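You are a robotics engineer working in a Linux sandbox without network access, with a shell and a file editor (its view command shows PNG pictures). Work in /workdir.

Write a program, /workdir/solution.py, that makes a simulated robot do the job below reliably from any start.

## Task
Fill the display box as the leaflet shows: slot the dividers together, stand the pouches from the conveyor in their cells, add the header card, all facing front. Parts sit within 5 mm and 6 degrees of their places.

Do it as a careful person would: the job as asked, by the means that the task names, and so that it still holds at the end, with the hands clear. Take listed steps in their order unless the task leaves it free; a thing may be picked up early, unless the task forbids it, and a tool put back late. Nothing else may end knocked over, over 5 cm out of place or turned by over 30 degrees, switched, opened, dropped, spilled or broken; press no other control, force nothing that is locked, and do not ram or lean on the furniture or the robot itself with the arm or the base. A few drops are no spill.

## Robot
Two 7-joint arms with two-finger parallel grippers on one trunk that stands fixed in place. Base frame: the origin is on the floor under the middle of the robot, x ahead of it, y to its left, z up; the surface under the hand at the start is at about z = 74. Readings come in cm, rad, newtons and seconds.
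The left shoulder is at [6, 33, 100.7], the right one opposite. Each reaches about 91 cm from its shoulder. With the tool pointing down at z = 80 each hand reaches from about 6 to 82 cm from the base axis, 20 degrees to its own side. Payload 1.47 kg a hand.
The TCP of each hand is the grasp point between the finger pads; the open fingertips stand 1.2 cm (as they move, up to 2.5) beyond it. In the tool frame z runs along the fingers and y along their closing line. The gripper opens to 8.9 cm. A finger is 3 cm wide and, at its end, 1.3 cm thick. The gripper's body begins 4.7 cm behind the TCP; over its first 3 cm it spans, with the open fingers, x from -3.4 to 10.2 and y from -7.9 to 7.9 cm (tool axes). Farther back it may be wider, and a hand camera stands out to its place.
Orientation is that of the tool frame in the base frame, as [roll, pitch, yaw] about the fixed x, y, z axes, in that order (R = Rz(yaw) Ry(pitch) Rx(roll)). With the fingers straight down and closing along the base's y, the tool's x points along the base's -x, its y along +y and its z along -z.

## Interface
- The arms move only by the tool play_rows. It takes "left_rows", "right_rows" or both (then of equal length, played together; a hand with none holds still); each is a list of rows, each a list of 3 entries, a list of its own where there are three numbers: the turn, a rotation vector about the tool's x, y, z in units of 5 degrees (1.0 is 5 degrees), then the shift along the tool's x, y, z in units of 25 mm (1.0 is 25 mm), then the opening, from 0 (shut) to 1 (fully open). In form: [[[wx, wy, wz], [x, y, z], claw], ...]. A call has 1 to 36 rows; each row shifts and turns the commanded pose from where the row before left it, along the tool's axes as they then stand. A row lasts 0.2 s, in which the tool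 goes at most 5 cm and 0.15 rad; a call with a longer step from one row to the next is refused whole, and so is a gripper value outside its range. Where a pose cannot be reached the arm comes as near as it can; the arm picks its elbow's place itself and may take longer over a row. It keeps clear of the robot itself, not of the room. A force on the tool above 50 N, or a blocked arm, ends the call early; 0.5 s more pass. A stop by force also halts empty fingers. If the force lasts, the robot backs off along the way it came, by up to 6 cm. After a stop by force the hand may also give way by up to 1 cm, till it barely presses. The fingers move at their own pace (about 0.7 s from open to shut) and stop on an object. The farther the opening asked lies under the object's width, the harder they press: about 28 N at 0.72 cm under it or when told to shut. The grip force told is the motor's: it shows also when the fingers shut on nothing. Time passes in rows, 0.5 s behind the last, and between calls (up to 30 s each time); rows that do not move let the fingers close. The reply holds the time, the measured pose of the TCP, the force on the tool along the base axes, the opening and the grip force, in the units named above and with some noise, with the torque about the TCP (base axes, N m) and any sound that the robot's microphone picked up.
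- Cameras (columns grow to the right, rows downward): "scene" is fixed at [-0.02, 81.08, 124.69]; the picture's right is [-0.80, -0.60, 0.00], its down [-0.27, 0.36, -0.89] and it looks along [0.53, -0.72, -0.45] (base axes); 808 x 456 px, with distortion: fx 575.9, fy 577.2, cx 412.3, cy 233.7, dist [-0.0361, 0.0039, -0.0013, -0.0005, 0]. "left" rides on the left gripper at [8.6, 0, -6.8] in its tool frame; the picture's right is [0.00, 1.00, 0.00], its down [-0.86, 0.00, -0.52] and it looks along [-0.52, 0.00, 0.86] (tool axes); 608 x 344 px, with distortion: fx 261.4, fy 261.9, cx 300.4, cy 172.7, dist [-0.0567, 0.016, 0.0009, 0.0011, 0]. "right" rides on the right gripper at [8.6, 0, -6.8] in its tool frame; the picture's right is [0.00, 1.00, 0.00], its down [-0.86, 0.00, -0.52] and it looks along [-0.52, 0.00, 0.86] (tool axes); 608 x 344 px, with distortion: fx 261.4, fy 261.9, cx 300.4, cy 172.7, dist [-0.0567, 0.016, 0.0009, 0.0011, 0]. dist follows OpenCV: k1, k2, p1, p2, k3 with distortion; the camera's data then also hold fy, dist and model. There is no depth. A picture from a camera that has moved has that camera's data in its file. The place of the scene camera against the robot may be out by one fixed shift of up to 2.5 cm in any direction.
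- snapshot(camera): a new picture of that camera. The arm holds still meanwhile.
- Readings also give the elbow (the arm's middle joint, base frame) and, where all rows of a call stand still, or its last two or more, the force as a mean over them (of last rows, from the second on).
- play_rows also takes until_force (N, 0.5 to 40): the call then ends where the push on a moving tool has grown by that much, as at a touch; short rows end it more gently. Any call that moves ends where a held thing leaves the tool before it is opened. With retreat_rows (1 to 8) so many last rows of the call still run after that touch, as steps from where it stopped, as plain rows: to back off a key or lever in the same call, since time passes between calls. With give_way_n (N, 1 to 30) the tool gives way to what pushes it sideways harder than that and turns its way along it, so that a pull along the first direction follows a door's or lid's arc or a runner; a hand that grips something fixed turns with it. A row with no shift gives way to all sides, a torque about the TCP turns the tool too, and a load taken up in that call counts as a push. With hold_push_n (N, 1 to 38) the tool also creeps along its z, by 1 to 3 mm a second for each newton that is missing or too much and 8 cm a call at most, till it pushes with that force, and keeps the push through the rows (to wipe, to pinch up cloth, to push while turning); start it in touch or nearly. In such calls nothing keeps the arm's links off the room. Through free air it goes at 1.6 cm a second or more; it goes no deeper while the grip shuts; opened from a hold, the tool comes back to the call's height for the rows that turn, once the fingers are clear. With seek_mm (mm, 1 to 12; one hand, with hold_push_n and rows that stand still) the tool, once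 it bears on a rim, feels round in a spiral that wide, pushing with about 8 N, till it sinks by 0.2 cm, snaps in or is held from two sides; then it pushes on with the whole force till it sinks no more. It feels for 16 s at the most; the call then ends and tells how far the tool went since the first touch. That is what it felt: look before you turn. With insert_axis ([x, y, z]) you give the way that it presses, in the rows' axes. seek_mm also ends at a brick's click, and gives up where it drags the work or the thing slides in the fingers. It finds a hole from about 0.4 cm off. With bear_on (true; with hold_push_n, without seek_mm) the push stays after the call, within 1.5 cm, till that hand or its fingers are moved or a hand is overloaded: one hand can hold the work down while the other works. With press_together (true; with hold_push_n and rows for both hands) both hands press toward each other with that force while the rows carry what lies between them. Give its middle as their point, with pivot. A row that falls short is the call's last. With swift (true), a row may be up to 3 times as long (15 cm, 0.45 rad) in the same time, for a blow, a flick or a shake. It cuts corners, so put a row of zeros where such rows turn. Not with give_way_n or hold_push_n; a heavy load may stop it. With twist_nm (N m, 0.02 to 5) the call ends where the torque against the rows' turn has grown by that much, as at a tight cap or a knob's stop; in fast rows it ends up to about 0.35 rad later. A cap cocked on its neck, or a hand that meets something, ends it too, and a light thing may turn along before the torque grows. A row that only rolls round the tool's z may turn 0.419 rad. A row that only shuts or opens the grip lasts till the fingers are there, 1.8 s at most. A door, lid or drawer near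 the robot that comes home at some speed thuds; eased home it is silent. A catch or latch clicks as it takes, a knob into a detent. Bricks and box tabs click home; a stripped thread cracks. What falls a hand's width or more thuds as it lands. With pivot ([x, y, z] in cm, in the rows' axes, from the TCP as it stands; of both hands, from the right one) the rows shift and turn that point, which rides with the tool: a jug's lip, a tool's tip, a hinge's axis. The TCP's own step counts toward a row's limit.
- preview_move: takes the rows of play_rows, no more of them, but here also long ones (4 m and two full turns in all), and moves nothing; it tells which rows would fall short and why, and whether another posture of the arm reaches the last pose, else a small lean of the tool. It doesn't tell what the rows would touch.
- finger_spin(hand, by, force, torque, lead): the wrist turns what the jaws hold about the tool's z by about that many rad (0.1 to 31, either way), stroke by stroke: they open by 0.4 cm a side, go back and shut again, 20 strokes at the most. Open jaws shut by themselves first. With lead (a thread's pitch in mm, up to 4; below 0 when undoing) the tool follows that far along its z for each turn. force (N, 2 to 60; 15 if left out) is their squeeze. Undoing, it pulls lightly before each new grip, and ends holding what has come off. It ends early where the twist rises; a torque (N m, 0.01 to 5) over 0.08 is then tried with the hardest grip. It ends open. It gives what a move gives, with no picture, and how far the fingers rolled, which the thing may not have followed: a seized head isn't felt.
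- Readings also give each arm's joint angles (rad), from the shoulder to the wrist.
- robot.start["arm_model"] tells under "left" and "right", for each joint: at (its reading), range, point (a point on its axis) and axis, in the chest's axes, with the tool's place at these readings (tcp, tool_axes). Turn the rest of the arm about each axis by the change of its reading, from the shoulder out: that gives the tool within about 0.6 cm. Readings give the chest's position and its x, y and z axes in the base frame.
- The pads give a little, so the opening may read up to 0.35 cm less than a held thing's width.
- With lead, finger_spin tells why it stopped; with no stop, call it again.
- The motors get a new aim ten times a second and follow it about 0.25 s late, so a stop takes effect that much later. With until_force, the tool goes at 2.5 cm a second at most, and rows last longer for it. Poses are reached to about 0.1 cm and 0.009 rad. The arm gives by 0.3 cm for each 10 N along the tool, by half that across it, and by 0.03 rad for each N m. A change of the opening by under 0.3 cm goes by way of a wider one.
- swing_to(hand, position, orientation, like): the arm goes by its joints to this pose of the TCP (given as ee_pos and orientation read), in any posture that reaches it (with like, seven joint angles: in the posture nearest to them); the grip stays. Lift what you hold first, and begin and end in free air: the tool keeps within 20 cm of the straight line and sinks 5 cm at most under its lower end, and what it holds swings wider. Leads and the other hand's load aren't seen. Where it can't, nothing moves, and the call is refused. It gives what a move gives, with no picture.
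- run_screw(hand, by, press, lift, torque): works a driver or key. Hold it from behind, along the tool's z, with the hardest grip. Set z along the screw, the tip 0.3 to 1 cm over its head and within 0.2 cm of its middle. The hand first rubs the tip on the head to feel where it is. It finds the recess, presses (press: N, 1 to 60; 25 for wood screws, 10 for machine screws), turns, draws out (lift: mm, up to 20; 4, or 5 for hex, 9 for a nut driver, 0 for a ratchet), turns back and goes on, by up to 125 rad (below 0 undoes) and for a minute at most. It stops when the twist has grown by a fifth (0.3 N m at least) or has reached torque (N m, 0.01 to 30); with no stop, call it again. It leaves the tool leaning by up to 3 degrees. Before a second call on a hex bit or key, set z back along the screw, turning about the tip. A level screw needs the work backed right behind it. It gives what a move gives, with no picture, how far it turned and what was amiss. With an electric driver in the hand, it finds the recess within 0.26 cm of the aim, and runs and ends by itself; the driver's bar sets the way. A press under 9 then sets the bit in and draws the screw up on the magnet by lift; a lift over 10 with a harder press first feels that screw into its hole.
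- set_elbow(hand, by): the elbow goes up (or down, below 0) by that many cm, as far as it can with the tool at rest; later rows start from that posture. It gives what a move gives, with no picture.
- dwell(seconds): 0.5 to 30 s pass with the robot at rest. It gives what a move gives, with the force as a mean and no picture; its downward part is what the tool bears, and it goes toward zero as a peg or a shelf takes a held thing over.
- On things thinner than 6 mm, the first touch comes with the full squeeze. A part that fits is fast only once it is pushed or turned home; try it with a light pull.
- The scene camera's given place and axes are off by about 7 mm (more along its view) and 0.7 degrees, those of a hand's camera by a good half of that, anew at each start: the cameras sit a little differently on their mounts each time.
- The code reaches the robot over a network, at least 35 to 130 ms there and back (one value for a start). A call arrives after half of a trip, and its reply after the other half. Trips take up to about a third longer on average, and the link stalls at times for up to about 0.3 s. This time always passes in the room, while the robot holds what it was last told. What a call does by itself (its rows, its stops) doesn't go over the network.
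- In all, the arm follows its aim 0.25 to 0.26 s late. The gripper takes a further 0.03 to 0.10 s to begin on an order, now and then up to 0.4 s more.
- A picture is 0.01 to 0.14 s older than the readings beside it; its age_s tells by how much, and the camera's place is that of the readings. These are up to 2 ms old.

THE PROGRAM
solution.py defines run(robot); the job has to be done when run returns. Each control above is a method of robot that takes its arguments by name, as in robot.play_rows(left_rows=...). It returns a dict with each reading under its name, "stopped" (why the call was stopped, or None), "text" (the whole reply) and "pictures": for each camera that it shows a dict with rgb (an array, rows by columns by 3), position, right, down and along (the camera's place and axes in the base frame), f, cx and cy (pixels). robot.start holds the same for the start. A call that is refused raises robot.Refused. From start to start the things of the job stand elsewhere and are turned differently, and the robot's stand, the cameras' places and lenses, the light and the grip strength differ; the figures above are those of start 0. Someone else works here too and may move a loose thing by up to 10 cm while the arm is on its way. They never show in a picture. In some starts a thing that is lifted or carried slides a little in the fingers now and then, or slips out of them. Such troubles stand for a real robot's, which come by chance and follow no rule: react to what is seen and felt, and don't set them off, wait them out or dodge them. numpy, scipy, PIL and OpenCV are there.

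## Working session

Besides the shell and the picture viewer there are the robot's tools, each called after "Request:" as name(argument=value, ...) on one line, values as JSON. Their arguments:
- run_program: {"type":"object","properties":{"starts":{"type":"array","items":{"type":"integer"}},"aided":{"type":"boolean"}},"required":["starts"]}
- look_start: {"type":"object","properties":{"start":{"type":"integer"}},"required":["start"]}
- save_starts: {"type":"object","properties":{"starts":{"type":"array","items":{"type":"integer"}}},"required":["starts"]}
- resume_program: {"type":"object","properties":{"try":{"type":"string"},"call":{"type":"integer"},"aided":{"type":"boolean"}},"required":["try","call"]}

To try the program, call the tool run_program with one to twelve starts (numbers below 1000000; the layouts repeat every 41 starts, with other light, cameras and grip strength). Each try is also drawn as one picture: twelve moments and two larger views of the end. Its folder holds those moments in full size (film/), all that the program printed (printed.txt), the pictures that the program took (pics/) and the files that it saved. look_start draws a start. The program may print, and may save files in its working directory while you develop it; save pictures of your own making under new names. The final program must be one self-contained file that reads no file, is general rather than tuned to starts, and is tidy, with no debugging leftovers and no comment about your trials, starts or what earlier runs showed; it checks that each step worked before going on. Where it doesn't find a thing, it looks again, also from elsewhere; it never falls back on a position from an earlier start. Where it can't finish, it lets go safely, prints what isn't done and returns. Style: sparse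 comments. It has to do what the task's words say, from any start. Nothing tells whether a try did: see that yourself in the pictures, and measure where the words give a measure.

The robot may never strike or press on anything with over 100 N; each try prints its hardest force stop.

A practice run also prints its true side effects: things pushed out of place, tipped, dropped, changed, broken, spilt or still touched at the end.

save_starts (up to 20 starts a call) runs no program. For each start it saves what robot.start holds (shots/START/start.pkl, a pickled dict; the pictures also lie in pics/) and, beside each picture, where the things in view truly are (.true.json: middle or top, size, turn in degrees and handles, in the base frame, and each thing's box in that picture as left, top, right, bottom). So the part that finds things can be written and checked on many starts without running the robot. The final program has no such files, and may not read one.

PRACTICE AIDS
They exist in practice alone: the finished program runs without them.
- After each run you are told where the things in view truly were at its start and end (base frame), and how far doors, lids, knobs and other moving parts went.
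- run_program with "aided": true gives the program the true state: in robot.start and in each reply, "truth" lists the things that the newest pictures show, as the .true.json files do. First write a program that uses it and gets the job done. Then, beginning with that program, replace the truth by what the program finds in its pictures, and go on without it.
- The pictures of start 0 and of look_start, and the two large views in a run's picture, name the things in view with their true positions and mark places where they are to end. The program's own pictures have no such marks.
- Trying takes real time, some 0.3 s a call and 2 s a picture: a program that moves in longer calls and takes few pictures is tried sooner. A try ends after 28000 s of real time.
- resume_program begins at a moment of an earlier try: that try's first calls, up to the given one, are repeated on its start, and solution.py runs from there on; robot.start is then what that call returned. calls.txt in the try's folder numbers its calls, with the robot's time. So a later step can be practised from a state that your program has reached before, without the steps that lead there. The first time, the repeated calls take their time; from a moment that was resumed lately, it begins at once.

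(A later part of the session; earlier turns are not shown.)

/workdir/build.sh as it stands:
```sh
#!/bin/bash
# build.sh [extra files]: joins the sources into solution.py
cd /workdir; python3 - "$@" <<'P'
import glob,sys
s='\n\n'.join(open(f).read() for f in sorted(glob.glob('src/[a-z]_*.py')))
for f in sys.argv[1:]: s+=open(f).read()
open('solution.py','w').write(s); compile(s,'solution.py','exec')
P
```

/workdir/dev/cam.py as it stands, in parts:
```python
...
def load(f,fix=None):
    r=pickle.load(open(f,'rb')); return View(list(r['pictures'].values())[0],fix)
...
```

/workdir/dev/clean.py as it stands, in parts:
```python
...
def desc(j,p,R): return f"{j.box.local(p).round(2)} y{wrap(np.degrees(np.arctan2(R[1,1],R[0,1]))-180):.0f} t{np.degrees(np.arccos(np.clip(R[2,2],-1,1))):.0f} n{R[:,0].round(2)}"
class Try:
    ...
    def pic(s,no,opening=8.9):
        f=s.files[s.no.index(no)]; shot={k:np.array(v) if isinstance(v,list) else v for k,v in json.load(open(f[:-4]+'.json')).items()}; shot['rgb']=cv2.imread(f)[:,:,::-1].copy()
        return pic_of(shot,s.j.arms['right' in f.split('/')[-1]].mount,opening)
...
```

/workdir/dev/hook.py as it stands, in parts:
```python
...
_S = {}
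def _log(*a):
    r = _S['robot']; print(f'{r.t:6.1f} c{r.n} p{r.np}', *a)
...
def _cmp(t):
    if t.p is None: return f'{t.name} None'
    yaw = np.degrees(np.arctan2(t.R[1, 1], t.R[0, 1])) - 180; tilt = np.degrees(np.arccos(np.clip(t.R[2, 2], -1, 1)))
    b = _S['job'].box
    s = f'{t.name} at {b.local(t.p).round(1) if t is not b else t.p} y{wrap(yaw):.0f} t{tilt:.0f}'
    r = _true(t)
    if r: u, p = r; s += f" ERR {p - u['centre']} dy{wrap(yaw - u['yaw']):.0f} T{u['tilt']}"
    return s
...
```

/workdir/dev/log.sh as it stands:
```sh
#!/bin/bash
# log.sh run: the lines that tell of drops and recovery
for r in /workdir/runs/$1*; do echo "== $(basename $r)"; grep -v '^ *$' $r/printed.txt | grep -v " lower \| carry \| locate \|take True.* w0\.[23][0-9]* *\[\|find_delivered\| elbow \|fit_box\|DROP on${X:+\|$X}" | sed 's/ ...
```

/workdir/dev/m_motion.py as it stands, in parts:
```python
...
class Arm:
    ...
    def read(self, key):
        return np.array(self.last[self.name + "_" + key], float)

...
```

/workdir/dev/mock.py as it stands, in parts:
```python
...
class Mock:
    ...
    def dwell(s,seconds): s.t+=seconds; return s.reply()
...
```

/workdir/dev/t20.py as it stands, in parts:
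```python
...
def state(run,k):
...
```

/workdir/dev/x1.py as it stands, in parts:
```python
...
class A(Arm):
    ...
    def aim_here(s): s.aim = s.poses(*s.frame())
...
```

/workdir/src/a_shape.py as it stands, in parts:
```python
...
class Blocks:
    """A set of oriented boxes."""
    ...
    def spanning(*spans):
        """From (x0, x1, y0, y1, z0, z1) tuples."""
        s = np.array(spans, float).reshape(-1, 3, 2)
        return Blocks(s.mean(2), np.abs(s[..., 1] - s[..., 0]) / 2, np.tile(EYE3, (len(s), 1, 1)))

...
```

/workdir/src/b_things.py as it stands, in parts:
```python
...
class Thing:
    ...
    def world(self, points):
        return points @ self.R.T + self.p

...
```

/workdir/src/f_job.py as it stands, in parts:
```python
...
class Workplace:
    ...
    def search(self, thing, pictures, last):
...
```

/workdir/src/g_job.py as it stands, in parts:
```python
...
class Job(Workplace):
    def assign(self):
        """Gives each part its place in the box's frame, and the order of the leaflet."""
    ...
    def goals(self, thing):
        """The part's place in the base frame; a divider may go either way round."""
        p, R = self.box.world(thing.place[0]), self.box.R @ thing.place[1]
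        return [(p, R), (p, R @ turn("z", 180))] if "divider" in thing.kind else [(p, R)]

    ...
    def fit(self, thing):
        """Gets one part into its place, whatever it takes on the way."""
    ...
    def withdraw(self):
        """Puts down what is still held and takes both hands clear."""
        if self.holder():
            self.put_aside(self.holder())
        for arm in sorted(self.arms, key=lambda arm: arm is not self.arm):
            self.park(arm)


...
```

View /tmp/m.png

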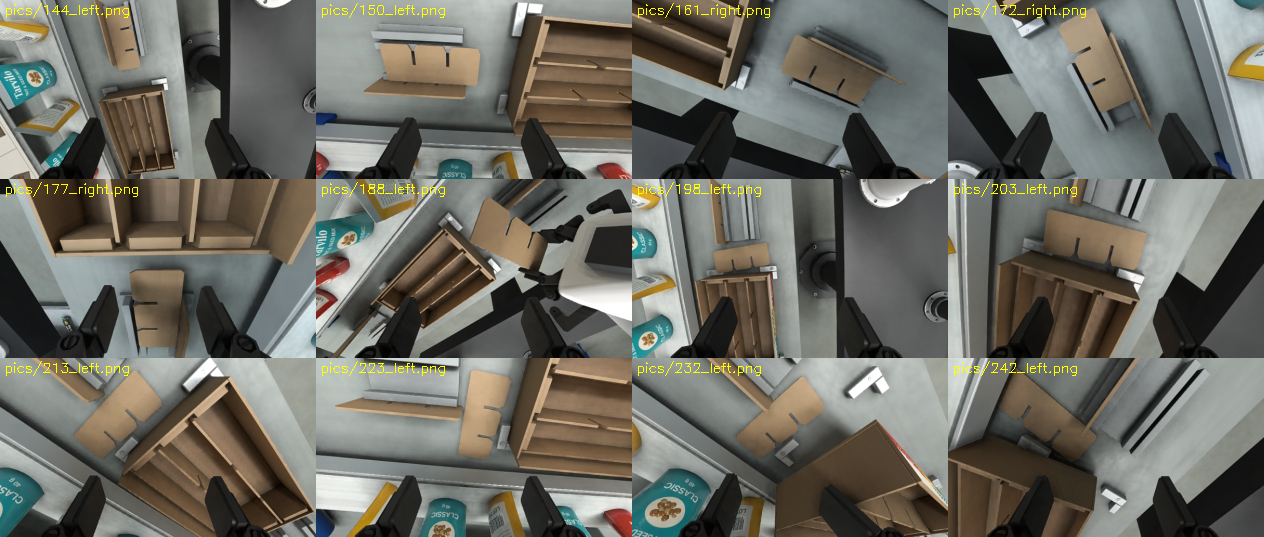

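```bash
cd /workdir && python3 - <<'E'
exec(open('/workdir/dev/clean.py').read())
for n in (3002,3010): T=Try(f'042_start{n}'); print(n,dict(zip(T.no,T.calls)) if n==3002 else [(a,b) for a,b in zip(T.no,T.calls) if a>315])
E
cat > dev/resume.py <<'E'

# ---- practice only: goes on from a moment of a clean try ----
def _resumed(robot):
    name, k, where, upto = _S['resume']; start = pickle.load(open(f"/workdir/shots/{name.split('start')[1]}/start.pkl", 'rb'))
    robot.start = start; j = Job(robot); r = robot.dwell(seconds=.5)
    P, M = pickle.load(open(f'/workdir/runs/{name}/state.pkl', 'rb'))
    for t, q in zip([j.box] + j.cards + j.pouches, P): t.p, t.R = q
    for a, m in zip(j.arms, M): a.mount[:] = m; a.last = r; a.aim_here(); a.opening = float(a.read('width'))
    for x in j.fixtures: x.p, x.R = j.box.p, j.box.R
    j.unsurveyed = Blocks.spanning(); order = j.assign(); j.grips = 1; j.arm = min(j.arms, key=lambda a: a.aim[2])
    for t in order[:k]: t.p, t.R = j.goals(t)[0]; t.done = True
    if 'prepare' in _S: _S['prepare'](j, order)
    t = order[k]; t.p, t.fallen = j.box.world(np.array(where, float)), True
    try:
        for t in order[k:upto]: j.fit(t); t.done = True; _log('FITTED', _cmp(t))
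    except Stuck as e: _log('STUCK', e, _cmp(t))
    j.withdraw()
_run = _resumed
_S['limit'] = 400; _S['shoves'] = 1
E
cat > dev/res.sh <<'E'
#!/bin/bash
# res.sh try k where upto [python]
echo "_S['resume'] = ('$1', $2, $3, $4)" > /tmp/rescfg.py; echo "$5" >> /tmp/rescfg.py; /workdir/build.sh dev/hook.py dev/resume.py /tmp/rescfg.py
E
chmod +x dev/res.sh; dev/res.sh 042_start3002 2 "[0,-24,3]" 3
```

```text
3002 {6: 5, 9: 7, 11: 9, 14: 11, 16: 13, 18: 15, 21: 17, 23: 19, 27: 22, 30: 24, 32: 26, 35: 28, 37: 30, 39: 32, 42: 34, 44: 36, 50: 40, 52: 42, 55: 44, 60: 48, 62: 50, 65: 52, 68: 54, 70: 56, 73: 58, 79: 63, 97: 79, 101: 82, 104: 84, 110: 89, 129: 106, 131: 108, 134: 111, 144: 120, 147: 122, 150: 124, 152: 126, 161: 134, 164: 136, 172: 143, 174: 145, 177: 147, 188: 157, 190: 159, 198: 166, 200: 168, 203: 170, 205: 172, 213: 179, 216: 182, 223: 188, 225: 190, 232: 196, 234: 198, 242: 205, 244: 207, 246: 209, 248: 211, 251: 213, 253: 215, 256: 217, 258: 219, 260: 221, 262: 223}
3010 [(319, 279), (321, 281), (323, 283), (326, 285), (329, 288), (331, 290), (333, 292), (338, 297), (348, 306), (350, 308), (352, 310), (354, 312), (356, 314), (359, 316), (361, 318), (363, 320), (366, 323), (368, 325), (370, 327), (373, 329)]
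```

Request:
resume_program(try="042_start3002", call=143, aided=true)

```text
start 3002: the program ran to its end; ended at 667 s after 103 calls; force stops 0; side effects: none; picture: runs/046_start3002/film.png
truly, at the start (base frame, cm): long divider strip middle [36.5, 30.5, 77.5], turned -90.0 degrees; short divider strip middle [39.0, -27.0, 77.6], turned -90.0 degrees; long divider strip middle [42.0, 30.5, 77.5], turned -90.0 degrees; short divider strip middle [45.0, -27.0, 77.6], turned -90.0 degrees; header card middle [47.9, 30.5, 83.8], turned -90.0 degrees; mini pouch middle [60.6, 41.8, 85.5], turned -97.0 degrees; mini pouch middle [60.5, 30.5, 85.5], turned -96.0 degrees; mini pouch middle [59.3, 20.7, 85.5], turned -165.0 degrees; mini pouch middle [60.1, 9.3, 85.5], turned -105.0 degrees; mini pouch middle [60.1, -2.4, 85.5], turned -84.0 degrees; mini pouch middle [58.5, -13.0, 85.5], turned 161.0 degrees; mini pouch middle [60.0, -21.5, 85.5], turned -90.0 degrees; mini pouch middle [58.8, -30.1, 85.5], turned 6.0 degrees; mini pouch middle [60.7, -47.9, 85.5], turned -179.0 degrees; display box middle [42.4, 0.0, 77.7], turned -90.0 degrees; display leaflet middle [82.6, -5.8, 96.3], turned -92.0 degrees
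truly, at the end (base frame, cm): long divider strip middle [44.5, -0.1, 77.1], turned -90.0 degrees; short divider strip middle [42.1, 3.9, 77.2], turned 180.0 degrees; long divider strip middle [39.8, -0.1, 77.1], turned -90.0 degrees; short divider strip middle [45.0, -27.1, 77.6], turned -90.0 degrees; header card middle [47.9, 30.5, 83.8], turned -90.0 degrees; mini pouch middle [60.6, 41.8, 85.5], turned -97.0 degrees; mini pouch middle [60.5, 30.5, 85.5], turned -96.0 degrees; mini pouch middle [59.3, 20.7, 85.5], turned -165.0 degrees; mini pouch middle [60.1, 9.3, 85.5], turned -105.0 degrees; mini pouch middle [60.1, -2.4, 85.5], turned -84.0 degrees; mini pouch middle [58.5, -13.0, 85.5], turned 161.0 degrees; mini pouch middle [60.0, -21.5, 85.5], turned -90.0 degrees; mini pouch middle [58.8, -30.1, 85.5], turned 6.0 degrees; mini pouch middle [60.7, -47.9, 85.5], turned -179.0 degrees
```

```bash
cd /workdir; ls runs | tail -3; N=40 W=190 dev/log.sh 046; cat > dev/t32.py <<'E'
exec(open('/workdir/dev/clean.py').read())
T=Try('042_start3002'); j=T.j; t=T.upto(2); P=[T.pic(k) for k in (188,190)]
j.holder=lambda: j.arms[1]
r=j.search(t,P,(j.box.world(np.array([0,-18,8.])),t.R)); j.box.world
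for s,p,R in r[:3]: print('  %.0f'%s,desc(j,p,R))
cv2.imwrite('/tmp/m.png',np.hstack([cv2.imread(f'{T.dir}/pics/{k}_left.png') for k in (188,190)]))
E
python3 dev/t32.py
```

```text
044_start3008
044_start3010
046_start3002
== 046_start3002
p2 search 301 [-0. -25.3 2.6] t86 | 245 [-0.4 -25.3 3.9] t51 TRUE ['[-0. -25.4 2.7] y-90 T90']
p4 search 625 [-0.1 -25.3 2.7] t87 TRUE ['[-0. -25.4 2.7] y-90 T90']
p4 pin_down True short [0. -25.3 2.8] y90 t91 ERR [0.06 0.09 0.05] dy-180 T90
p4 relay_plan None
p4 stroke False stopped in row 4 ( at [-0.78 -33.1 5.03] [180. -0. 0.] want [-0.87 -27.85 5.04] F [-2.2 -1.4 2.8]
p4 shove True short [0. -19.8 2.8] y90 t91 ERR [-0.05 5.09 0.05] dy-180 T90
p6 pin_down True short [-0. -24.9 2.7] y-90 t90 ERR [-0.07 0.03 0.03] dy-0 T90
p6 relay_plan None
p6 stroke True None at [-0.61 -24.52 4.28] [90. -0. 15.] want [-0.65 -24.61 4.29] F [0.1 -0.3 -0.2]
p6 shove True short [-0. -32.9 2.7] y-90 t90 ERR [-0.09 -0.07 0.03] dy-0 T90
p8 pin_down True short [0.1 -32.7 2.7] y90 t91 ERR [0.05 0.09 0. ] dy-180 T90
p8 relay_plan ((6.7), 'right', (5.5), 0, ([-1., -34., 10.]))
p9 take True right [270. 31. 0.] short [0.1 -32.7 2.7] y90 t91 ERR [0.03 -0.02 -0.08] dy179 T90 w5.48 
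p11 check_hold short [-1.2 -33.8 10.1] y145 t38 ERR [0.06 0.03 -0.07] dy-180 T39
p11 put_aside [1.96 -40.17 11.33]
p11 play left FAIL None want [30.67 -24.74 100.27 17.53 -15.05 0. ] off [0.69 -0.03 -1.63 0.04 -1.05 0.2 ] spare 5.7 roll -76/-87 bend 84/77
p11 play left FAIL None want [30.67 -24.74 100.27 17.53 -15.05 0. ] off [0.57 0.07 -1.28 0.09 -0.08 -0.2 ] spare 5.5 roll -77/-87 bend 85/78
p11 play left FAIL None want [30.67 -24.74 100.27 17.53 -15.05 0. ] off [0.59 0.08 -1.31 0.09 -0.08 -0.2 ] spare 5.5 roll -77/-87 bend 85/78
p11 travel NO left [31.26 -24.66 98.96 17.62 -15.13 -0.2 ] -> [30.67 -24.74 100.27 17.53 -15.05 0. ]
p11 play left FAIL None want [31.4 -24.84 98.66 -9.23 -25.59 0. ] off [-0.15 0.18 0.3 26.28 10.52 -0.2 ] spare 5.5 roll -77/-88 bend 84/78
p11 play left FAIL None want [31.4 -24.84 98.66 -9.23 -25.59 0. ] off [-0.15 0.18 0.3 26.39 10.46 -0.2 ] spare 5.5 roll -77/-88 bend 84/78
p11 play left FAIL None want [31.4 -24.84 98.66 -9.23 -25.59 0. ] off [-0.15 0.18 0.3 26.39 10.46 -0.2 ] spare 5.5 roll -77/-88 bend 84/78
p11 travel NO left [31.25 -24.66 98.96 17.16 -15.13 -0.2 ] -> [31.4 -24.84 98.66 -9.23 -25.59 -0. ]
p13 climb crease score 350 views 2
p13 search 350 [-3. -34.1 3.1] t89 | 297 [-2.6 -34.6 0.3] t90 TRUE ['[-3.1 -34.2 3.3] y-10 T86']
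p15 search 652 [-3. -34. 3.1] t88 | 523 [-2.6 -34.5 0.5] t90 TRUE ['[-3.1 -34.2 3.3] y-10 T86']
p15 pin_down True short [-3.2 -34.1 3.3] y170 t85 ERR [-0.07 0.1 -0.01] dy-180 T86
p15 relay_plan ((8.1), 'right', (5.5), 0, ([-3., -27., 10.]))
p16 take True right [172. -3. 0.] short [-3.2 -34.1 3.2] y170 t86 ERR [-0.07 0.09 -0.06] dy179 T86 w5.52 
p18 check_hold short [-3. -26.4 9.9] y154 t50 ERR [-0.03 0.12 -0.07] dy180 T50
p20 FITTED short [-0.1 4. 3.1] y0 t0 ERR [-0.08 0.14 -0.1 ] dy-180 T0
p20 END cpu 153
  227 [  0.83 -20.59  11.23] y19 t107 n[-0.25 -0.42  0.87]
  214 [  2.6  -20.41   7.96] y16 t74 n[-0.55  0.18  0.82]
  207 [  0.89 -20.61   8.46] y15 t109 n[ 0.48 -0.25  0.84]
```

View /tmp/m.png

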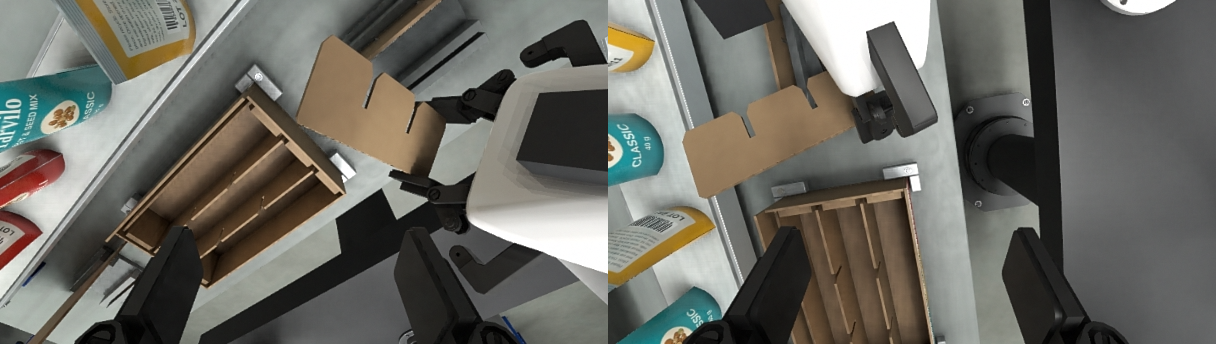

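```bash
cd /workdir && wc -l src/* && cat src/g_job.py
```

```text
   135 src/a_shape.py
   172 src/b_things.py
   381 src/c_see.py
   155 src/d_arm.py
   219 src/e_plan.py
   348 src/f_job.py
   529 src/g_job.py
  1939 total
Plan = collections.namedtuple("Plan", "cost arm grasp coming going goal put")
# The way into each place as (x, y, z, roll) of the part's lower left corner, and the force that ends it.
# The header feels for the back wall, then with that corner for the side wall.
ENTRIES = {
    "pouch": ([(0, 0, z, 0) for z in (7, 5.8, 3.5, 1.3, -0.6)], 3),
    "header card": ([(-0.5, -0.45, 8.4, 2), (-0.5, -0.45, 7, 2), (-0.4, -0.45, 6, 2), (0.25, -0.45, 5.9, 2), (0.25, -0.45, 5.1, 2),
                     (0.25, 0.35, 5.1, 2), (0.22, 0.33, 4.7, 0.5), (0.2, 0.2, 3.6, 0), (0.05, 0, 1.5, 0), (0, 0, -0.5, 0)], 8),
    **dict.fromkeys(("long divider", "short divider"), ([(0, 0, z, 0) for z in (7, 6.2, 5.4, 4.6, 3.8, 1.2, -0.5)], 10))}


class Job(Workplace):
    def assign(self):
        """Gives each part its place in the box's frame, and the order of the leaflet."""
        def across(thing):
            return self.box.local(thing.p)

        def crossings(row):
            """How often a pouch that comes round the side of the box has to pass a filled cell."""
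            passes = [(a.place[0][1] - b.place[0][1]) * across(b)[1] > 0 for a, b in itertools.combinations(row, 2) if abs(across(b)[1]) > 9]
            return sum(passes) + (row[-1].place[0][1] == 0)

        longs, shorts = (sorted(self.cards[k:k + 2], key=lambda t: across(t)[0]) for k in (0, 2))
        for k, sign in enumerate((1, -1)):
            longs[k].place = np.array([sign * ROW_PITCH / 2, 0, FLOOR + 2.75]), EYE3
            shorts[k].place = np.array([0, sign * COLUMN_PITCH / 2, FLOOR + 2.75]), turn("z", 90)
        rows = [[], [], []]
        for column, flavour in enumerate(FLAVOURS):
            same = sorted((t for t in self.pouches if flavour in t.colours), key=lambda t: -across(t)[1])
            for row, pouch in enumerate(same):
                pouch.place = np.array([(1 - row) * ROW_PITCH, (1 - column) * COLUMN_PITCH, FLOOR + 5.5]), EYE3
                rows[row].append(pouch)
        for thing in self.cards + self.pouches:
            thing.home = thing.p, thing.R
        header = self.cards[4]
        header.place = np.array([BACK_FACE - 0.25, 0, FLOOR + 9]), EYE3
        back, *ahead = (sorted(row, key=lambda t: abs(across(t)[1])) for row in rows)
        return longs + shorts + back + [t for row in ahead for t in min(itertools.permutations(row), key=crossings)] + [header]

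    def goals(self, thing):
        """The part's place in the base frame; a divider may go either way round."""
        p, R = self.box.world(thing.place[0]), self.box.R @ thing.place[1]
        return [(p, R), (p, R @ turn("z", 180))] if "divider" in thing.kind else [(p, R)]

    def in_place(self, thing, within):
        return any(np.linalg.norm(thing.p - p) < within and angle_between(thing.R, R) < 11 * within for p, R in self.goals(thing))

    def endings(self, thing, arm, grasps=None):
        """The grasps with which this arm can put the part in its place: (grasps, costs, openings, goal) for each way round."""
        grasps, rise = grasps or top_pinches(thing.kind), ENTRIES[thing.kind][0][0][2] + 2
        for goal in self.goals(thing):
            going = grasps.opening(*goal, self.surroundings(thing))
            cost = grasps.cost + arm.effort(grasps.poses(arm, *goal), rise)
            able = (going > 0) & np.isfinite(cost)
            if able.any():
                yield grasps[able], cost[able], np.minimum(going[able], 2.2), goal

    def present_grasp(self, arm):
        pose = -arm.hold[1].T @ arm.hold[0], arm.hold[1].T
        return Grasps([(pose, pose, 0.5 * abs(pose[0][1]))], arm.held_width, top_pinches(arm.load.kind).openings)

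    def beginnings(self, thing, arm, grasps, whim):
        """For each grasp, the cost of taking the part with it, and the opening to come with."""
        cost = arm.effort(grasps.poses(arm, thing.p, thing.R)) + 0.5 * (arm is not self.arm)
        coming, able = np.zeros(len(cost)), np.isfinite(cost)
        coming[able] = grasps[able].opening(thing.p, thing.R, self.surroundings(thing, self.arms))
        return np.where(coming > 0, cost + whim * self.rng.random(len(cost)), np.inf), coming

    def direct_plan(self, thing, whim):
        """The easiest way to take the part and put it in its place with one hand. whim varies the choice."""
        plans = []
        for arm in self.arms:
            if arm.load and not arm.is_pinching():
                continue
            for grasps, ending, going, goal in self.endings(thing, arm, arm.load and self.present_grasp(arm)):
                cost, coming = (np.zeros(1), going) if arm.load else self.beginnings(thing, arm, grasps, whim)
                cost += ending + 0.003 * np.abs(grasps.poses(arm, *goal) - grasps.poses(arm, thing.p, thing.R))[:, 3:].sum(1)
                k = cost.argmin()
                plans += [Plan(cost[k], arm, grasps[k], coming[k], going[k], goal, self.insert)] * bool(np.isfinite(cost[k]))
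        return min(plans, key=lambda plan: plan.cost, default=None)

    def meeting_effort(self, arm, poses):
        """As the arm's effort, for a tool that has to come from its own side."""
        return arm.effort(poses) + 8 * np.maximum(0.4 + arm.side * attitude(poses)[..., 1, 2], 0)

    def drop_hazard(self, p):
        """Grows where a part that fell from there would miss the table, or land behind the belt."""
        x = self.bench.local(p)[..., 0]
        return 0.5 * np.maximum(np.maximum(-5.5 - x, x - BELT_MIDDLE - 2), 0)

    def offers(self, thing, arm):
        """Free poses, low and not over the box, in which the arm could hold a part out to the other one; and their costs."""
        n = 5000
        p = self.rng.uniform([-8, -40, 10], [22, 40, 30], (n, 3))
        poses = arm.poses(self.bench.world(p), attitude(self.rng.uniform([0, -65, -65], [360, 65, 65], (n, 3))))
        cost = self.meeting_effort(arm, poses) + 0.12 * p[:, 2] + 2 * ((p[:, 0] < 13) & (np.abs(p[:, 1]) < 18))
        best = np.argsort(cost)[:900]
        best = best[clearance(hand_blocks(FULL_OPEN), poses[best], self.surroundings(thing)) > 1.9]
        return poses[best], cost[best]

    def first_grasps(self, thing, arm, whim):
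        """The best ways to pick up a fallen part, as (cost, grasp, opening)."""
        if arm.load:
            return [(0, self.present_grasp(arm)[0], arm.release)]
        ways = []
        for grasps in rescue_grasps(thing.kind):
            cost, coming = self.beginnings(thing, arm, grasps, whim)
            cost += grasps.cost
            ways += [(cost[k], grasps[k], coming[k]) for k in np.argsort(cost)[:16] if np.isfinite(cost[k])]
        return ways

    def relay_plan(self, thing, whim, givers=None):
        """A way to pick the part up with one hand and hold it out so that the other can put it in its place."""
        plans, fixed = [], self.surroundings(thing)
        for arm in givers or self.arms:
            taker, (poses, offering) = self.partner(arm), self.offers(thing, arm)
            endings = list(self.endings(thing, taker))
            for cost, grasp, opening in self.first_grasps(thing, arm, whim):
                R = attitude(poses) @ grasp.held_R.T
                p = poses[:, :3] - R @ grasp.held_p
                cost = cost + offering + 0.03 * np.linalg.norm(p - thing.p, axis=1) + self.drop_hazard(p)
                free = thing.blocks.room(p, R, fixed) > 1.9
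                p, R, cost = p[free], R[free], cost[free]
                giver = hand_blocks(opening).placed(grasp.held_p, grasp.held_R)
                for seconds, ending, _, _ in endings:
                    apart = seconds.opening(np.zeros(3), EYE3, giver, 0.6) > 0
                    for k in [k for k in np.argsort(ending) if apart[k]][:18:3]:
                        total = cost + ending[k] + self.meeting_effort(taker, seconds[k].poses(taker, p, R))
                        best = np.argsort(total)[:25]
                        best = best[total[best] < min((plan.cost for plan in plans), default=np.inf)]
                        plans += [Plan(total[i], arm, grasp, opening, opening, (p[i], R[i]), self.offer)
                                  for i in best[seconds[k].opening(p[best], R[best], fixed, 1.5) > 0]]
        return min(plans, key=lambda plan: plan.cost, default=None)

    def card_pushes(self, card):
        """Level pushes on the middle of an edge, as (where the fingertip starts, the direction, the fingers' veer, cost).

        Fingers that push with a veer turn the card into line with their face, like a trailer that is backed.
        """
        for axis, sign, veer in itertools.product((1, 2), (-1, 1), (0, -12, 12, -25, 25)):
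            outward = sign * card.R[:, axis]
            if abs(outward[2]) < 0.7 and (not veer or abs(card.R[2, 0]) > 0.97):
                way = unit(outward * [-1, -1, 0])
                yield card.p + card.half[axis] * outward - 0.7 * way - 1.1 * UP, way, veer, 0

    def pouch_pushes(self, pouch):
        """As a card's, but towards the belly from all round; where there is no room beside it, the fingers bear on its slope."""
        belly, skin = pouch.world(-1.8 * UP), pouch.world(pouch.point)
        for way in turn("z", np.arange(0, 360, 22.5)) @ self.bench.R[:, 0]:
            behind = np.where(np.abs((skin - belly) @ np.cross(UP, way)) < 1.7, (belly - skin) @ way, -np.inf)
            beside = behind.max() + 1.1
            for back, least in ((beside, TABLE + 1), (beside, belly[2] + 0.4), (beside - 1.9, TABLE + 1), (0.8, TABLE + 1)):
                spot = belly - back * way
                spot[2] = skin[behind > back - 0.4, 2].max(initial=least) - 0.6
                yield spot, way, 0, 1.5 * (beside - back) + 0.5 * (least - TABLE - 1)

    def slides(self, thing, spot, way, veer, whim):
        """How far such a push can take the part, each with the pose in which it comes to rest."""
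        fixed, lengths = self.surroundings(thing), np.arange(0, 30.1 if thing.kind == "pouch" else 18.1, 0.5)
        turns, edge = turn("z", np.clip(2.5 * lengths, 0, abs(veer)) * np.sign(veer)), spot + 0.7 * way
        p, R = edge + lengths[:, None] * way + turns @ (thing.p - edge), turns @ thing.R
        room, fall = thing.core.room(p + 0.3 * UP, R, fixed), fixed.hit(p + 0.3 * UP, -UP, 0)
        yielding = min(0.4 + 0.1 * whim, 1) if thing.kind == "pouch" else 0.02 * abs(veer)
        free = np.minimum.accumulate(room) > np.clip(room[0] - 0.15, -0.4, 0.05) - yielding
        x, y, z = self.bench.local(p).T
        free &= (fall < 7) & (x > TABLE_EDGE + 3.5) & (np.abs(y) < 54) & ((x < max(x[0] + 0.1, 8)) | (z > BELT_TOP))
        free &= ((np.abs(2.5 * lengths - abs(veer) - 4) < 4) | (veer == 0)) & (lengths > 1)
        for k in np.flatnonzero(free)[::-max(4, free.sum() // 6)]:
            rest = p[k] + (0.3 + thing.half[0] - fall[k]) * UP, tipped(R[k], UP)
            yield lengths[k], rest if thing.core.room(rest[0] + 0.2 * UP, rest[1], fixed)[0] > 0.1 else (p[k], R[k])

    def stroke(self, thing, spot, way, veer, length):
        """The best way to make that push with shut fingers: (cost, arm, first pose, last pose)."""
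        fixed, aside, hand = self.surroundings(thing), np.cross(UP, way), hand_blocks(0)
        loose = Blocks.joined(t.solid() for t in self.others(thing) if t is not self.bench)
        options, asides = [], [(0, 0)] if veer else list(itertools.product((0, -15, 15), (0, -0.9, 0.9)))
        for yaw, forward, (lean, offset) in itertools.product((0, 90, 180, 270), (0, 20), asides):
            R = turn("z", veer) @ spun(forward * aside) @ spun(lean * way) @ np.array([way, aside, UP]).T @ turn("z", yaw) @ DOWN
            tip = cuboid(-1.5, 1.5, -1.3, 1.3, finger_tip(0), finger_tip(0)) @ R.T
            p = spot + offset * aside - tip.mean(0) - ((tip - tip.mean(0)) @ way).max() * way
            floor = spot[2] + 1.6 - fixed.hit(p + tip + 1.6 * UP, -UP, 0).min()
            p[2] = max(floor, spot[2]) - tip[:, 2].min()
            track = p + np.linspace(0, length + 0.7, 8 + int(length / 3))[:, None] * way
            bites = hand.room(p + 2 * way + 0.12 * UP, R, thing.core.placed(thing.p, thing.R))[0] < 0
            if bites and hand.room(track + 0.45 * UP, R, fixed).min() > 0.3:
                room = min(hand.room(track, R, loose).min(), 1.5)
                cost = 0.05 * (forward + 2 * abs(lean)) + abs(offset) + 3 * (1.5 - room) if room > 0.6 else np.inf
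                for arm in self.arms:
                    poses = arm.poses(track, np.tile(R, (len(track), 1, 1)), arm.bearing(track.mean(0)) + 180)
                    options.append((cost + arm.effort(poses).max(), arm, poses[0], poses[-1]))
        return min(options, key=lambda option: option[0], default=(np.inf,))

    @contextlib.contextmanager
    def supposing(self, thing, pose):
        here, (thing.p, thing.R) = (thing.p, thing.R), pose
        yield
        thing.p, thing.R = here

    def shoves(self, thing, whim):
        """The best pushes that take a lying part to where it can be gripped, or at least into the open."""
        def awkwardness(there):
            with self.supposing(thing, there):
                grips = [way[0] for arm in self.arms for way in self.first_grasps(thing, arm, 0)]
                if grips:
                    return min(grips) - 2 * np.log(len(grips))
                if thing.kind == "pouch":
                    return 60 + np.linalg.norm(self.bench.local(thing.p)[:2] - CLEARINGS, axis=1).min()
                return 60 + (5 - fixed.gaps(thing.solid(), 5)).sum()

        fixed, options = self.surroundings(thing), []
        for *push, doubt in list(self.pouch_pushes(thing) if thing.kind == "pouch" else self.card_pushes(thing)):
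            doubt += 25 * sum(np.linalg.norm(p - thing.p) < 1.2 and way @ push[1] > 0.9 for p, way in thing.pushes)
            for length, there in list(self.slides(thing, *push, whim))[::-1]:
                cost, *stroke = self.stroke(thing, *push, length)
                if not np.isfinite(cost):
                    break
                options.append((cost + doubt + awkwardness(there) + 0.1 * length + whim * self.rng.random(), *stroke, there))
        return sorted(options, key=lambda option: option[0])[:3]

    def shove(self, thing, whim):
        soft = thing.kind == "pouch"
        for _, arm, first, last, there in self.shoves(thing, whim):
            self.use(arm)
            arm.opening = 0
            if self.travel(arm, raised(first, 4)):
                thing.pushes.append((thing.p, unit((last - first)[:3])))
                arm.move(raised(first, 0.8 + soft), step=0.6, until_force=3)
                glides = not arm.move(raised(first, -0.15), step=0.08, until_force=2) and not soft
                if arm.aim[2] < first[2] + 0.3 + soft:
                    feel = {"until_force": 15, "hold_push_n": 2} if glides else {"until_force": 7}
                    arm.move(np.r_[last[:2], arm.aim[2], last[3:]], step=0.5, **feel)
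                    thing.p, thing.R = there
                arm.move(arm.aim + 0.4 * unit(first - last), raised(arm.aim + 0.4 * unit(first - last), 4.5), step=1)
                return True
        return False

    def take(self, thing, pictures, plan):
        """Comes up to the part, looks once more and grips it. A hand that held it out lets go."""
        arm, grasp = plan.arm, plan.grasp
        self.use(arm)
        arm.opening = plan.coming
        planned = grasp.poses(arm, thing.p, thing.R)
        if not self.travel(arm, backed(planned, 4)):
            return False
        close = self.snap(arm, thing)
        if np.linalg.norm(thing.p - thing.missed_at) > 0.6 and not self.has_stayed(thing, close):
            thing.missed_at = thing.p.copy()
            return False
        if thing.kind != "pouch" and not self.blends_in(thing):
            refine(thing, pictures + [close], self.others(thing), 0.5 * (thing.play if self.is_standing(thing) else ANYHOW))
        if self.is_standing(thing) and not self.in_box(thing):
            thing.home = thing.p, thing.R
        pose = grasp.poses(arm, thing.p, thing.R)
        if grasp.plunge and abs(pose[5]) < 5:
            pose[5] = 0
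        if np.abs(pose - planned)[:3].max() > 1.2 or not arm.move(backed(pose, 3), pose, step=0.6, until_force=5):
            arm.move(backed(arm.aim, 3))
            return False
        arm.settle(pose, 0.12)
        if grasp.plunge:
            arm.move(backed(arm.aim, -grasp.plunge), step=0.1, until_force=4)
        width = arm.grip(0)
        if not max(0.1, grasp.width - 1.2) < width < grasp.width + 0.9 + angle_between(grasp.R, grasp.held_R) / 25:
            arm.release = plan.coming
            self.let_go(arm)
            return False
        p, R = arm.frame()
        miss = ((thing.p - p) @ R + grasp.p @ grasp.R) * [1, 0, 1]
        giver, self.grips = self.holder(), self.grips + 1
        arm.load, arm.hold = thing, (miss - grasp.held_p @ grasp.held_R, grasp.held_R.T)
        arm.held_width = min(width, grasp.width + 0.3)
        if giver:
            self.let_go(giver)
            self.park(giver)
        return True

    def follow_load(self, arm):
        p, R = arm.frame()
        arm.load.p, arm.load.R = p + R @ arm.hold[0], R @ arm.hold[1]

    def holding_at(self, arm, p, R):
        """The tool's pose that has its load at this pose."""
        tool = R @ arm.hold[1].T
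        return arm.poses(p - tool @ arm.hold[0], tool)

    def lift(self, arm, load, obstacles):
        """A pose in which the load is clear: straight above, or up along its own face where it lies under something."""
        face, lengths, options = arm.load.R[:, 0], np.arange(1.5, 20, 0.5), []
        for way, merit in ((UP, 1.0), (UP - face * face[2], 0.0))[:1 + (0.15 < abs(face[2]) < 0.93)]:
            lifts = arm.aim + lengths[:, None] * np.r_[unit(way), 0, 0, 0]
            room = np.minimum(clearance(load, lifts, obstacles), MARGIN)
            scraping = np.minimum.accumulate(np.minimum(clearance(arm.load.core.placed(*arm.hold), lifts, self.bench.solid()), 0))
            merit = merit + np.minimum(room, 4 * room) + 6 * scraping - 0.08 * lengths - 3 * np.maximum(arm.strain(lifts), 0)
            options.append((merit.max(), lifts[merit.argmax()]))
        return max(options, key=lambda option: option[0])[1]

    def carry(self, arm, goal):
        """Lifts the load clear and takes it to the goal, low over what is beneath; a load that starts aslant, by feel."""
        def toll(p):
            x, y, z = np.moveaxis(self.bench.local(p - tool_above), -1, 0)
            in_gap = pouch & (x > BACK_FACE - 1) & (x < 15.5) & (y > -15)
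            return 1 + 0.25 * np.maximum(z - BELT_TOP * (x > 15.5), 0) + (1 + 3 * pouch) * self.drop_hazard(p - tool_above) + 3 * in_gap

        thing, pouch = arm.load, arm.load.kind == "pouch"
        load, obstacles = thing.blocks.swollen([0, 0.5, 0.7]).placed(*arm.hold), self.obstacles(arm, thing)
        for retry in (False, True):
            self.follow_load(arm)
            tool_above = arm.frame()[0] - [*thing.p[:2], TABLE + thing.foot()]
            guard = {"until_force": 10} if retry or thing.R[2, 2] < 0.99 else {}
            lifted = self.lift(arm, load, obstacles)
            corners = Router(arm, lifted, goal, Blocks.joined([hand_blocks(arm.held_width), load]), obstacles, toll).corners(pouch)
            if arm.move(lifted, step=1) and corners is not None and arm.move(*corners, step=2.5, **guard):
                return True
            if arm.has_lost():
                break
        return False

    def lower(self, arm, poses, force):
        """Down by way of these poses, steering as it goes. Gives the height at which it ended."""
        for k, pose in enumerate(poses, 1):
            if not arm.move(pose, step=0.15 if k == len(poses) else 0.3, until_force=force):
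                break
        return arm.measured()[2]

    def way_in(self, arm, p, R):
        """The tool's poses that lead its load into the place at this pose."""
        corner, poses = arm.load.half * [0, 1, -1], []
        for *offset, roll in ENTRIES[arm.load.kind][0]:
            rolled = R @ turn("x", -roll)
            poses.append(self.holding_at(arm, p + self.box.R @ offset + (R - rolled) @ corner, rolled))
        return poses

    def insert(self, arm, goal):
        """Takes the load to its place and lowers it in; where it catches on the way in, tries a little to the side."""
        thing = arm.load
        way = min(range(len(self.goals(thing))), key=lambda k: angle_between(self.goals(thing)[k][1], goal[1]))
        if not self.carry(arm, self.way_in(arm, *goal)[0]):
            return False
        for attempt, nudge in enumerate([(0, 0), (0, 0), (0, 0.15), (0, -0.15), (0.15, 0), (-0.15, 0), (0, 0.3), (0, -0.3)]):
            if attempt < 2:
                self.follow_load(arm)
                self.track_box(arm)
            p, R = self.goals(thing)[way]
            hover, *poses = self.way_in(arm, p + R @ [*nudge, 0], R)
            arm.settle(hover)
            height = self.lower(arm, poses, ENTRIES[thing.kind][1]) - self.holding_at(arm, p, R)[2]
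            if arm.has_lost() or height < 1.5:
                return not arm.has_lost()
            arm.move(np.r_[arm.aim[:2], hover[2], arm.aim[3:]], hover, step=1)
            in_slots = thing.kind == "short divider" and height < 2.4
            if attempt and not thing.caught and not in_slots:
                break
        thing.caught = True
        return False

    def press_home(self, arm, thing):
        """Presses on a divider's top edge with shut fingers; true if the edge is as low as it should be."""
        touch = np.r_[self.goals(thing)[0][0] + (thing.half[2] + finger_tip(0)) * UP, arm.aim[3], 0, 0]
        arm.opening = 0
        over = raised(arm.aim, max(0, touch[2] + 1.6 - arm.aim[2]))
        arm.move(over, np.r_[touch[:2], over[2], touch[3:]])
        height = self.lower(arm, [raised(touch, z) for z in (1.6, 0.6, -0.8)], 8) - touch[2]
        arm.move(raised(touch, max(height, 0) + 3), step=1.5)
        return abs(height) < 0.3

    def offer(self, arm, goal):
        return self.carry(arm, self.holding_at(arm, *goal))

    def put_aside(self, arm):
        """Lowers the load till it touches, where it came from, else on a free spot, at worst where it is; and lets go."""
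        thing, n = arm.load, 300
        fixed, hand = self.surroundings(thing), hand_blocks(arm.release)
        x, level = (np.full(n, BELT_MIDDLE), BELT_TOP) if thing.kind == "pouch" else (self.rng.uniform(-4, 5, n), 0)
        p = self.bench.world(np.c_[x, self.rng.uniform(-52, 52 - 2 * level, n), np.full(n, level + thing.half[2])])
        spots = [(thing.home, 0.3)] + [(spot, 1.9) for spot in zip(p, turn("z", self.rng.uniform(-90, 90, n)))]
        for (p, R), margin in spots:
            pose = self.holding_at(arm, p, R)
            if (np.isfinite(arm.effort(pose)) and clearance(hand, pose, fixed)[0] > 0.2
                    and thing.blocks.room(p + 2.5 * UP, R, fixed)[0] > margin):
                if self.carry(arm, raised(pose, 3)):
                    arm.settle(raised(pose, 3))
                break
        if not arm.has_lost():
            self.follow_load(arm)
            arm.move(raised(arm.aim, -1 - thing.foot()), step=0.25, until_force=3)
        self.follow_load(arm)
        if np.linalg.norm(thing.p - p) < 0.6:
            thing.p, thing.R = p, R
        else:
            thing.fallen = True
        self.let_go(arm)

    def bring(self, thing, plan):
        """Takes the gripped part to the plan's goal and tells whether it should be there.

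        One that won't go in is held out to be looked at, or else put aside.
        """
        arm, origin = plan.arm, (thing.p, thing.R)
        arm.release = plan.going
        arrived = plan.put(arm, plan.goal)
        self.follow_load(arm)
        if arrived and plan.put == self.offer:
            return True
        if not arrived and not arm.has_lost():
            showing = plan.put == self.insert and self.relay_plan(thing, 1, [arm])
            if showing:
                self.bring(thing, showing)
            else:
                self.put_aside(arm)
            if plan.put == self.insert:
                self.remeasure_box()
            return False
        self.let_go(arm)
        for spot in (plan.goal, origin):
            if plan.put == self.insert and np.linalg.norm((spot[0] - thing.p)[:2]) < 1.5:
                thing.p, thing.R = spot
                return spot is plan.goal
        thing.fallen = True
        return False

    def check_hold(self, arm):
        """Learns from pictures how the part sits in the hand that holds it out. Gives the pictures."""
        thing, pictures = arm.load, []
        self.follow_load(arm)
        for _ in range(2):
            pictures += self.look(thing, pictures)
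        arm.play([arm.aim])
        if arm.has_lost():
            self.let_go(arm)
            return self.hunt(thing, pictures)
        squeezed = thing.kind == "pouch" and arm.held_width > 3.8
        for fits in (lambda: self.confirm(thing, pictures, ANYHOW / 2), lambda: self.pin_down(thing, pictures, thing.R)):
            if not squeezed and fits():
                p, R = arm.frame()
                offset, axes = (thing.p - p) @ R, R.T @ thing.R
                if arm.is_pinching():
                    offset, axes = offset * [1, 0, 1], tipped(axes, EYE3[1])
                arm.hold = offset, axes
                break
            self.follow_load(arm)
        return pictures

    def postpone(self, thing):
        """Leaves a pouch that lies beside the box till the belt is clear: it trades places with one of its flavour."""
        waiting = [t for t in self.pouches if t.name == thing.name and t is not thing and self.is_standing(t) and not self.in_box(t)]
        if not waiting or (np.abs(self.box.local(thing.world(thing.hull))[:, :2]) < [7.5, 12.5]).all(1).any():
            return False
        spare = min(waiting, key=lambda t: t.place[0][0])
        thing.p, thing.R, thing.home, spare.p, spare.R, spare.home = spare.p, spare.R, spare.home, thing.p, thing.R, thing.home
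        return True

    def fit(self, thing):
        """Gets one part into its place, whatever it takes on the way."""
        misses = doubts = 0
        for attempt in range(20):
            pictures = self.check_hold(self.holder()) if self.holder() else self.locate(thing)
            if self.in_place(thing, 0.42 if thing.kind == "header card" else min(0.28 + 0.03 * attempt, 0.4)):
                return
            while self.strayed and not self.holder():
                self.locate(self.strayed[0])
            plan = self.direct_plan(thing, misses) or self.relay_plan(thing, misses)
            if self.holder() and (plan is None or misses % 3 == 2):
                self.put_aside(self.holder())
                misses += 1
            elif plan is None and self.postpone(thing):
                misses = 0
            elif plan is None:
                misses += 1
                if (misses > 2 or not any(self.first_grasps(thing, arm, 0) for arm in self.arms)) and not self.shove(thing, misses):
                    thing.fallen, doubts = True, doubts + 1
                    if doubts > 2:
                        raise Stuck(f"a {thing.name} can't be reached")
            elif not plan.arm.load and not self.take(thing, pictures, plan):
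                misses += 1
            elif not self.bring(thing, plan):
                misses += bool(self.holder())
            elif plan.put == self.insert and "divider" in thing.kind:
                if self.press_home(plan.arm, thing):
                    return
                thing.fallen = True
        raise Stuck(f"a {thing.name} won't go into its place")

    def recheck_pouches(self, pouches):
        """Looks over the filled box, and refits the pouches that no longer sit right."""
        for _ in range(3):
            pictures = []
            for pouch in pouches[::2]:
                pictures += self.look(pouch, pictures[-1:], (22, 28))
            for pouch in pouches:
                before = pouch.p, pouch.R
                pouch.done = self.is_standing(pouch) and self.confirm(pouch, pictures, STANDING / 2) and self.in_place(pouch, 0.4)
                if not pouch.done:
                    pouch.p, pouch.R = before
            grips = self.grips
            for pouch in pouches:
                if not pouch.done:
                    self.fit(pouch)
                    pouch.done = True
            if self.grips == grips:
                return

    def work(self):
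        self.survey()
        order = self.assign()
        for thing in order:
            if thing.kind == "header card":
                self.recheck_pouches([t for t in order if t.kind == "pouch"])
            grips = self.grips
            self.fit(thing)
            thing.done = True
        if self.grips > grips + 1:
            self.recheck_pouches([t for t in order if t.kind == "pouch"])

    def withdraw(self):
        """Puts down what is still held and takes both hands clear."""
        if self.holder():
            self.put_aside(self.holder())
        for arm in sorted(self.arms, key=lambda arm: arm is not self.arm):
            self.park(arm)


def run(robot):
    job = Job(robot)
    for step in (job.work, job.withdraw):
        try:
            step()
        except (Stuck, robot.Refused) as trouble:
            print("Stopped:", trouble)
    missing = [thing.name for thing in job.cards + job.pouches if not thing.done]
    print("Not in place: " + ", ".join(missing) if missing else "The display box is filled.")
```

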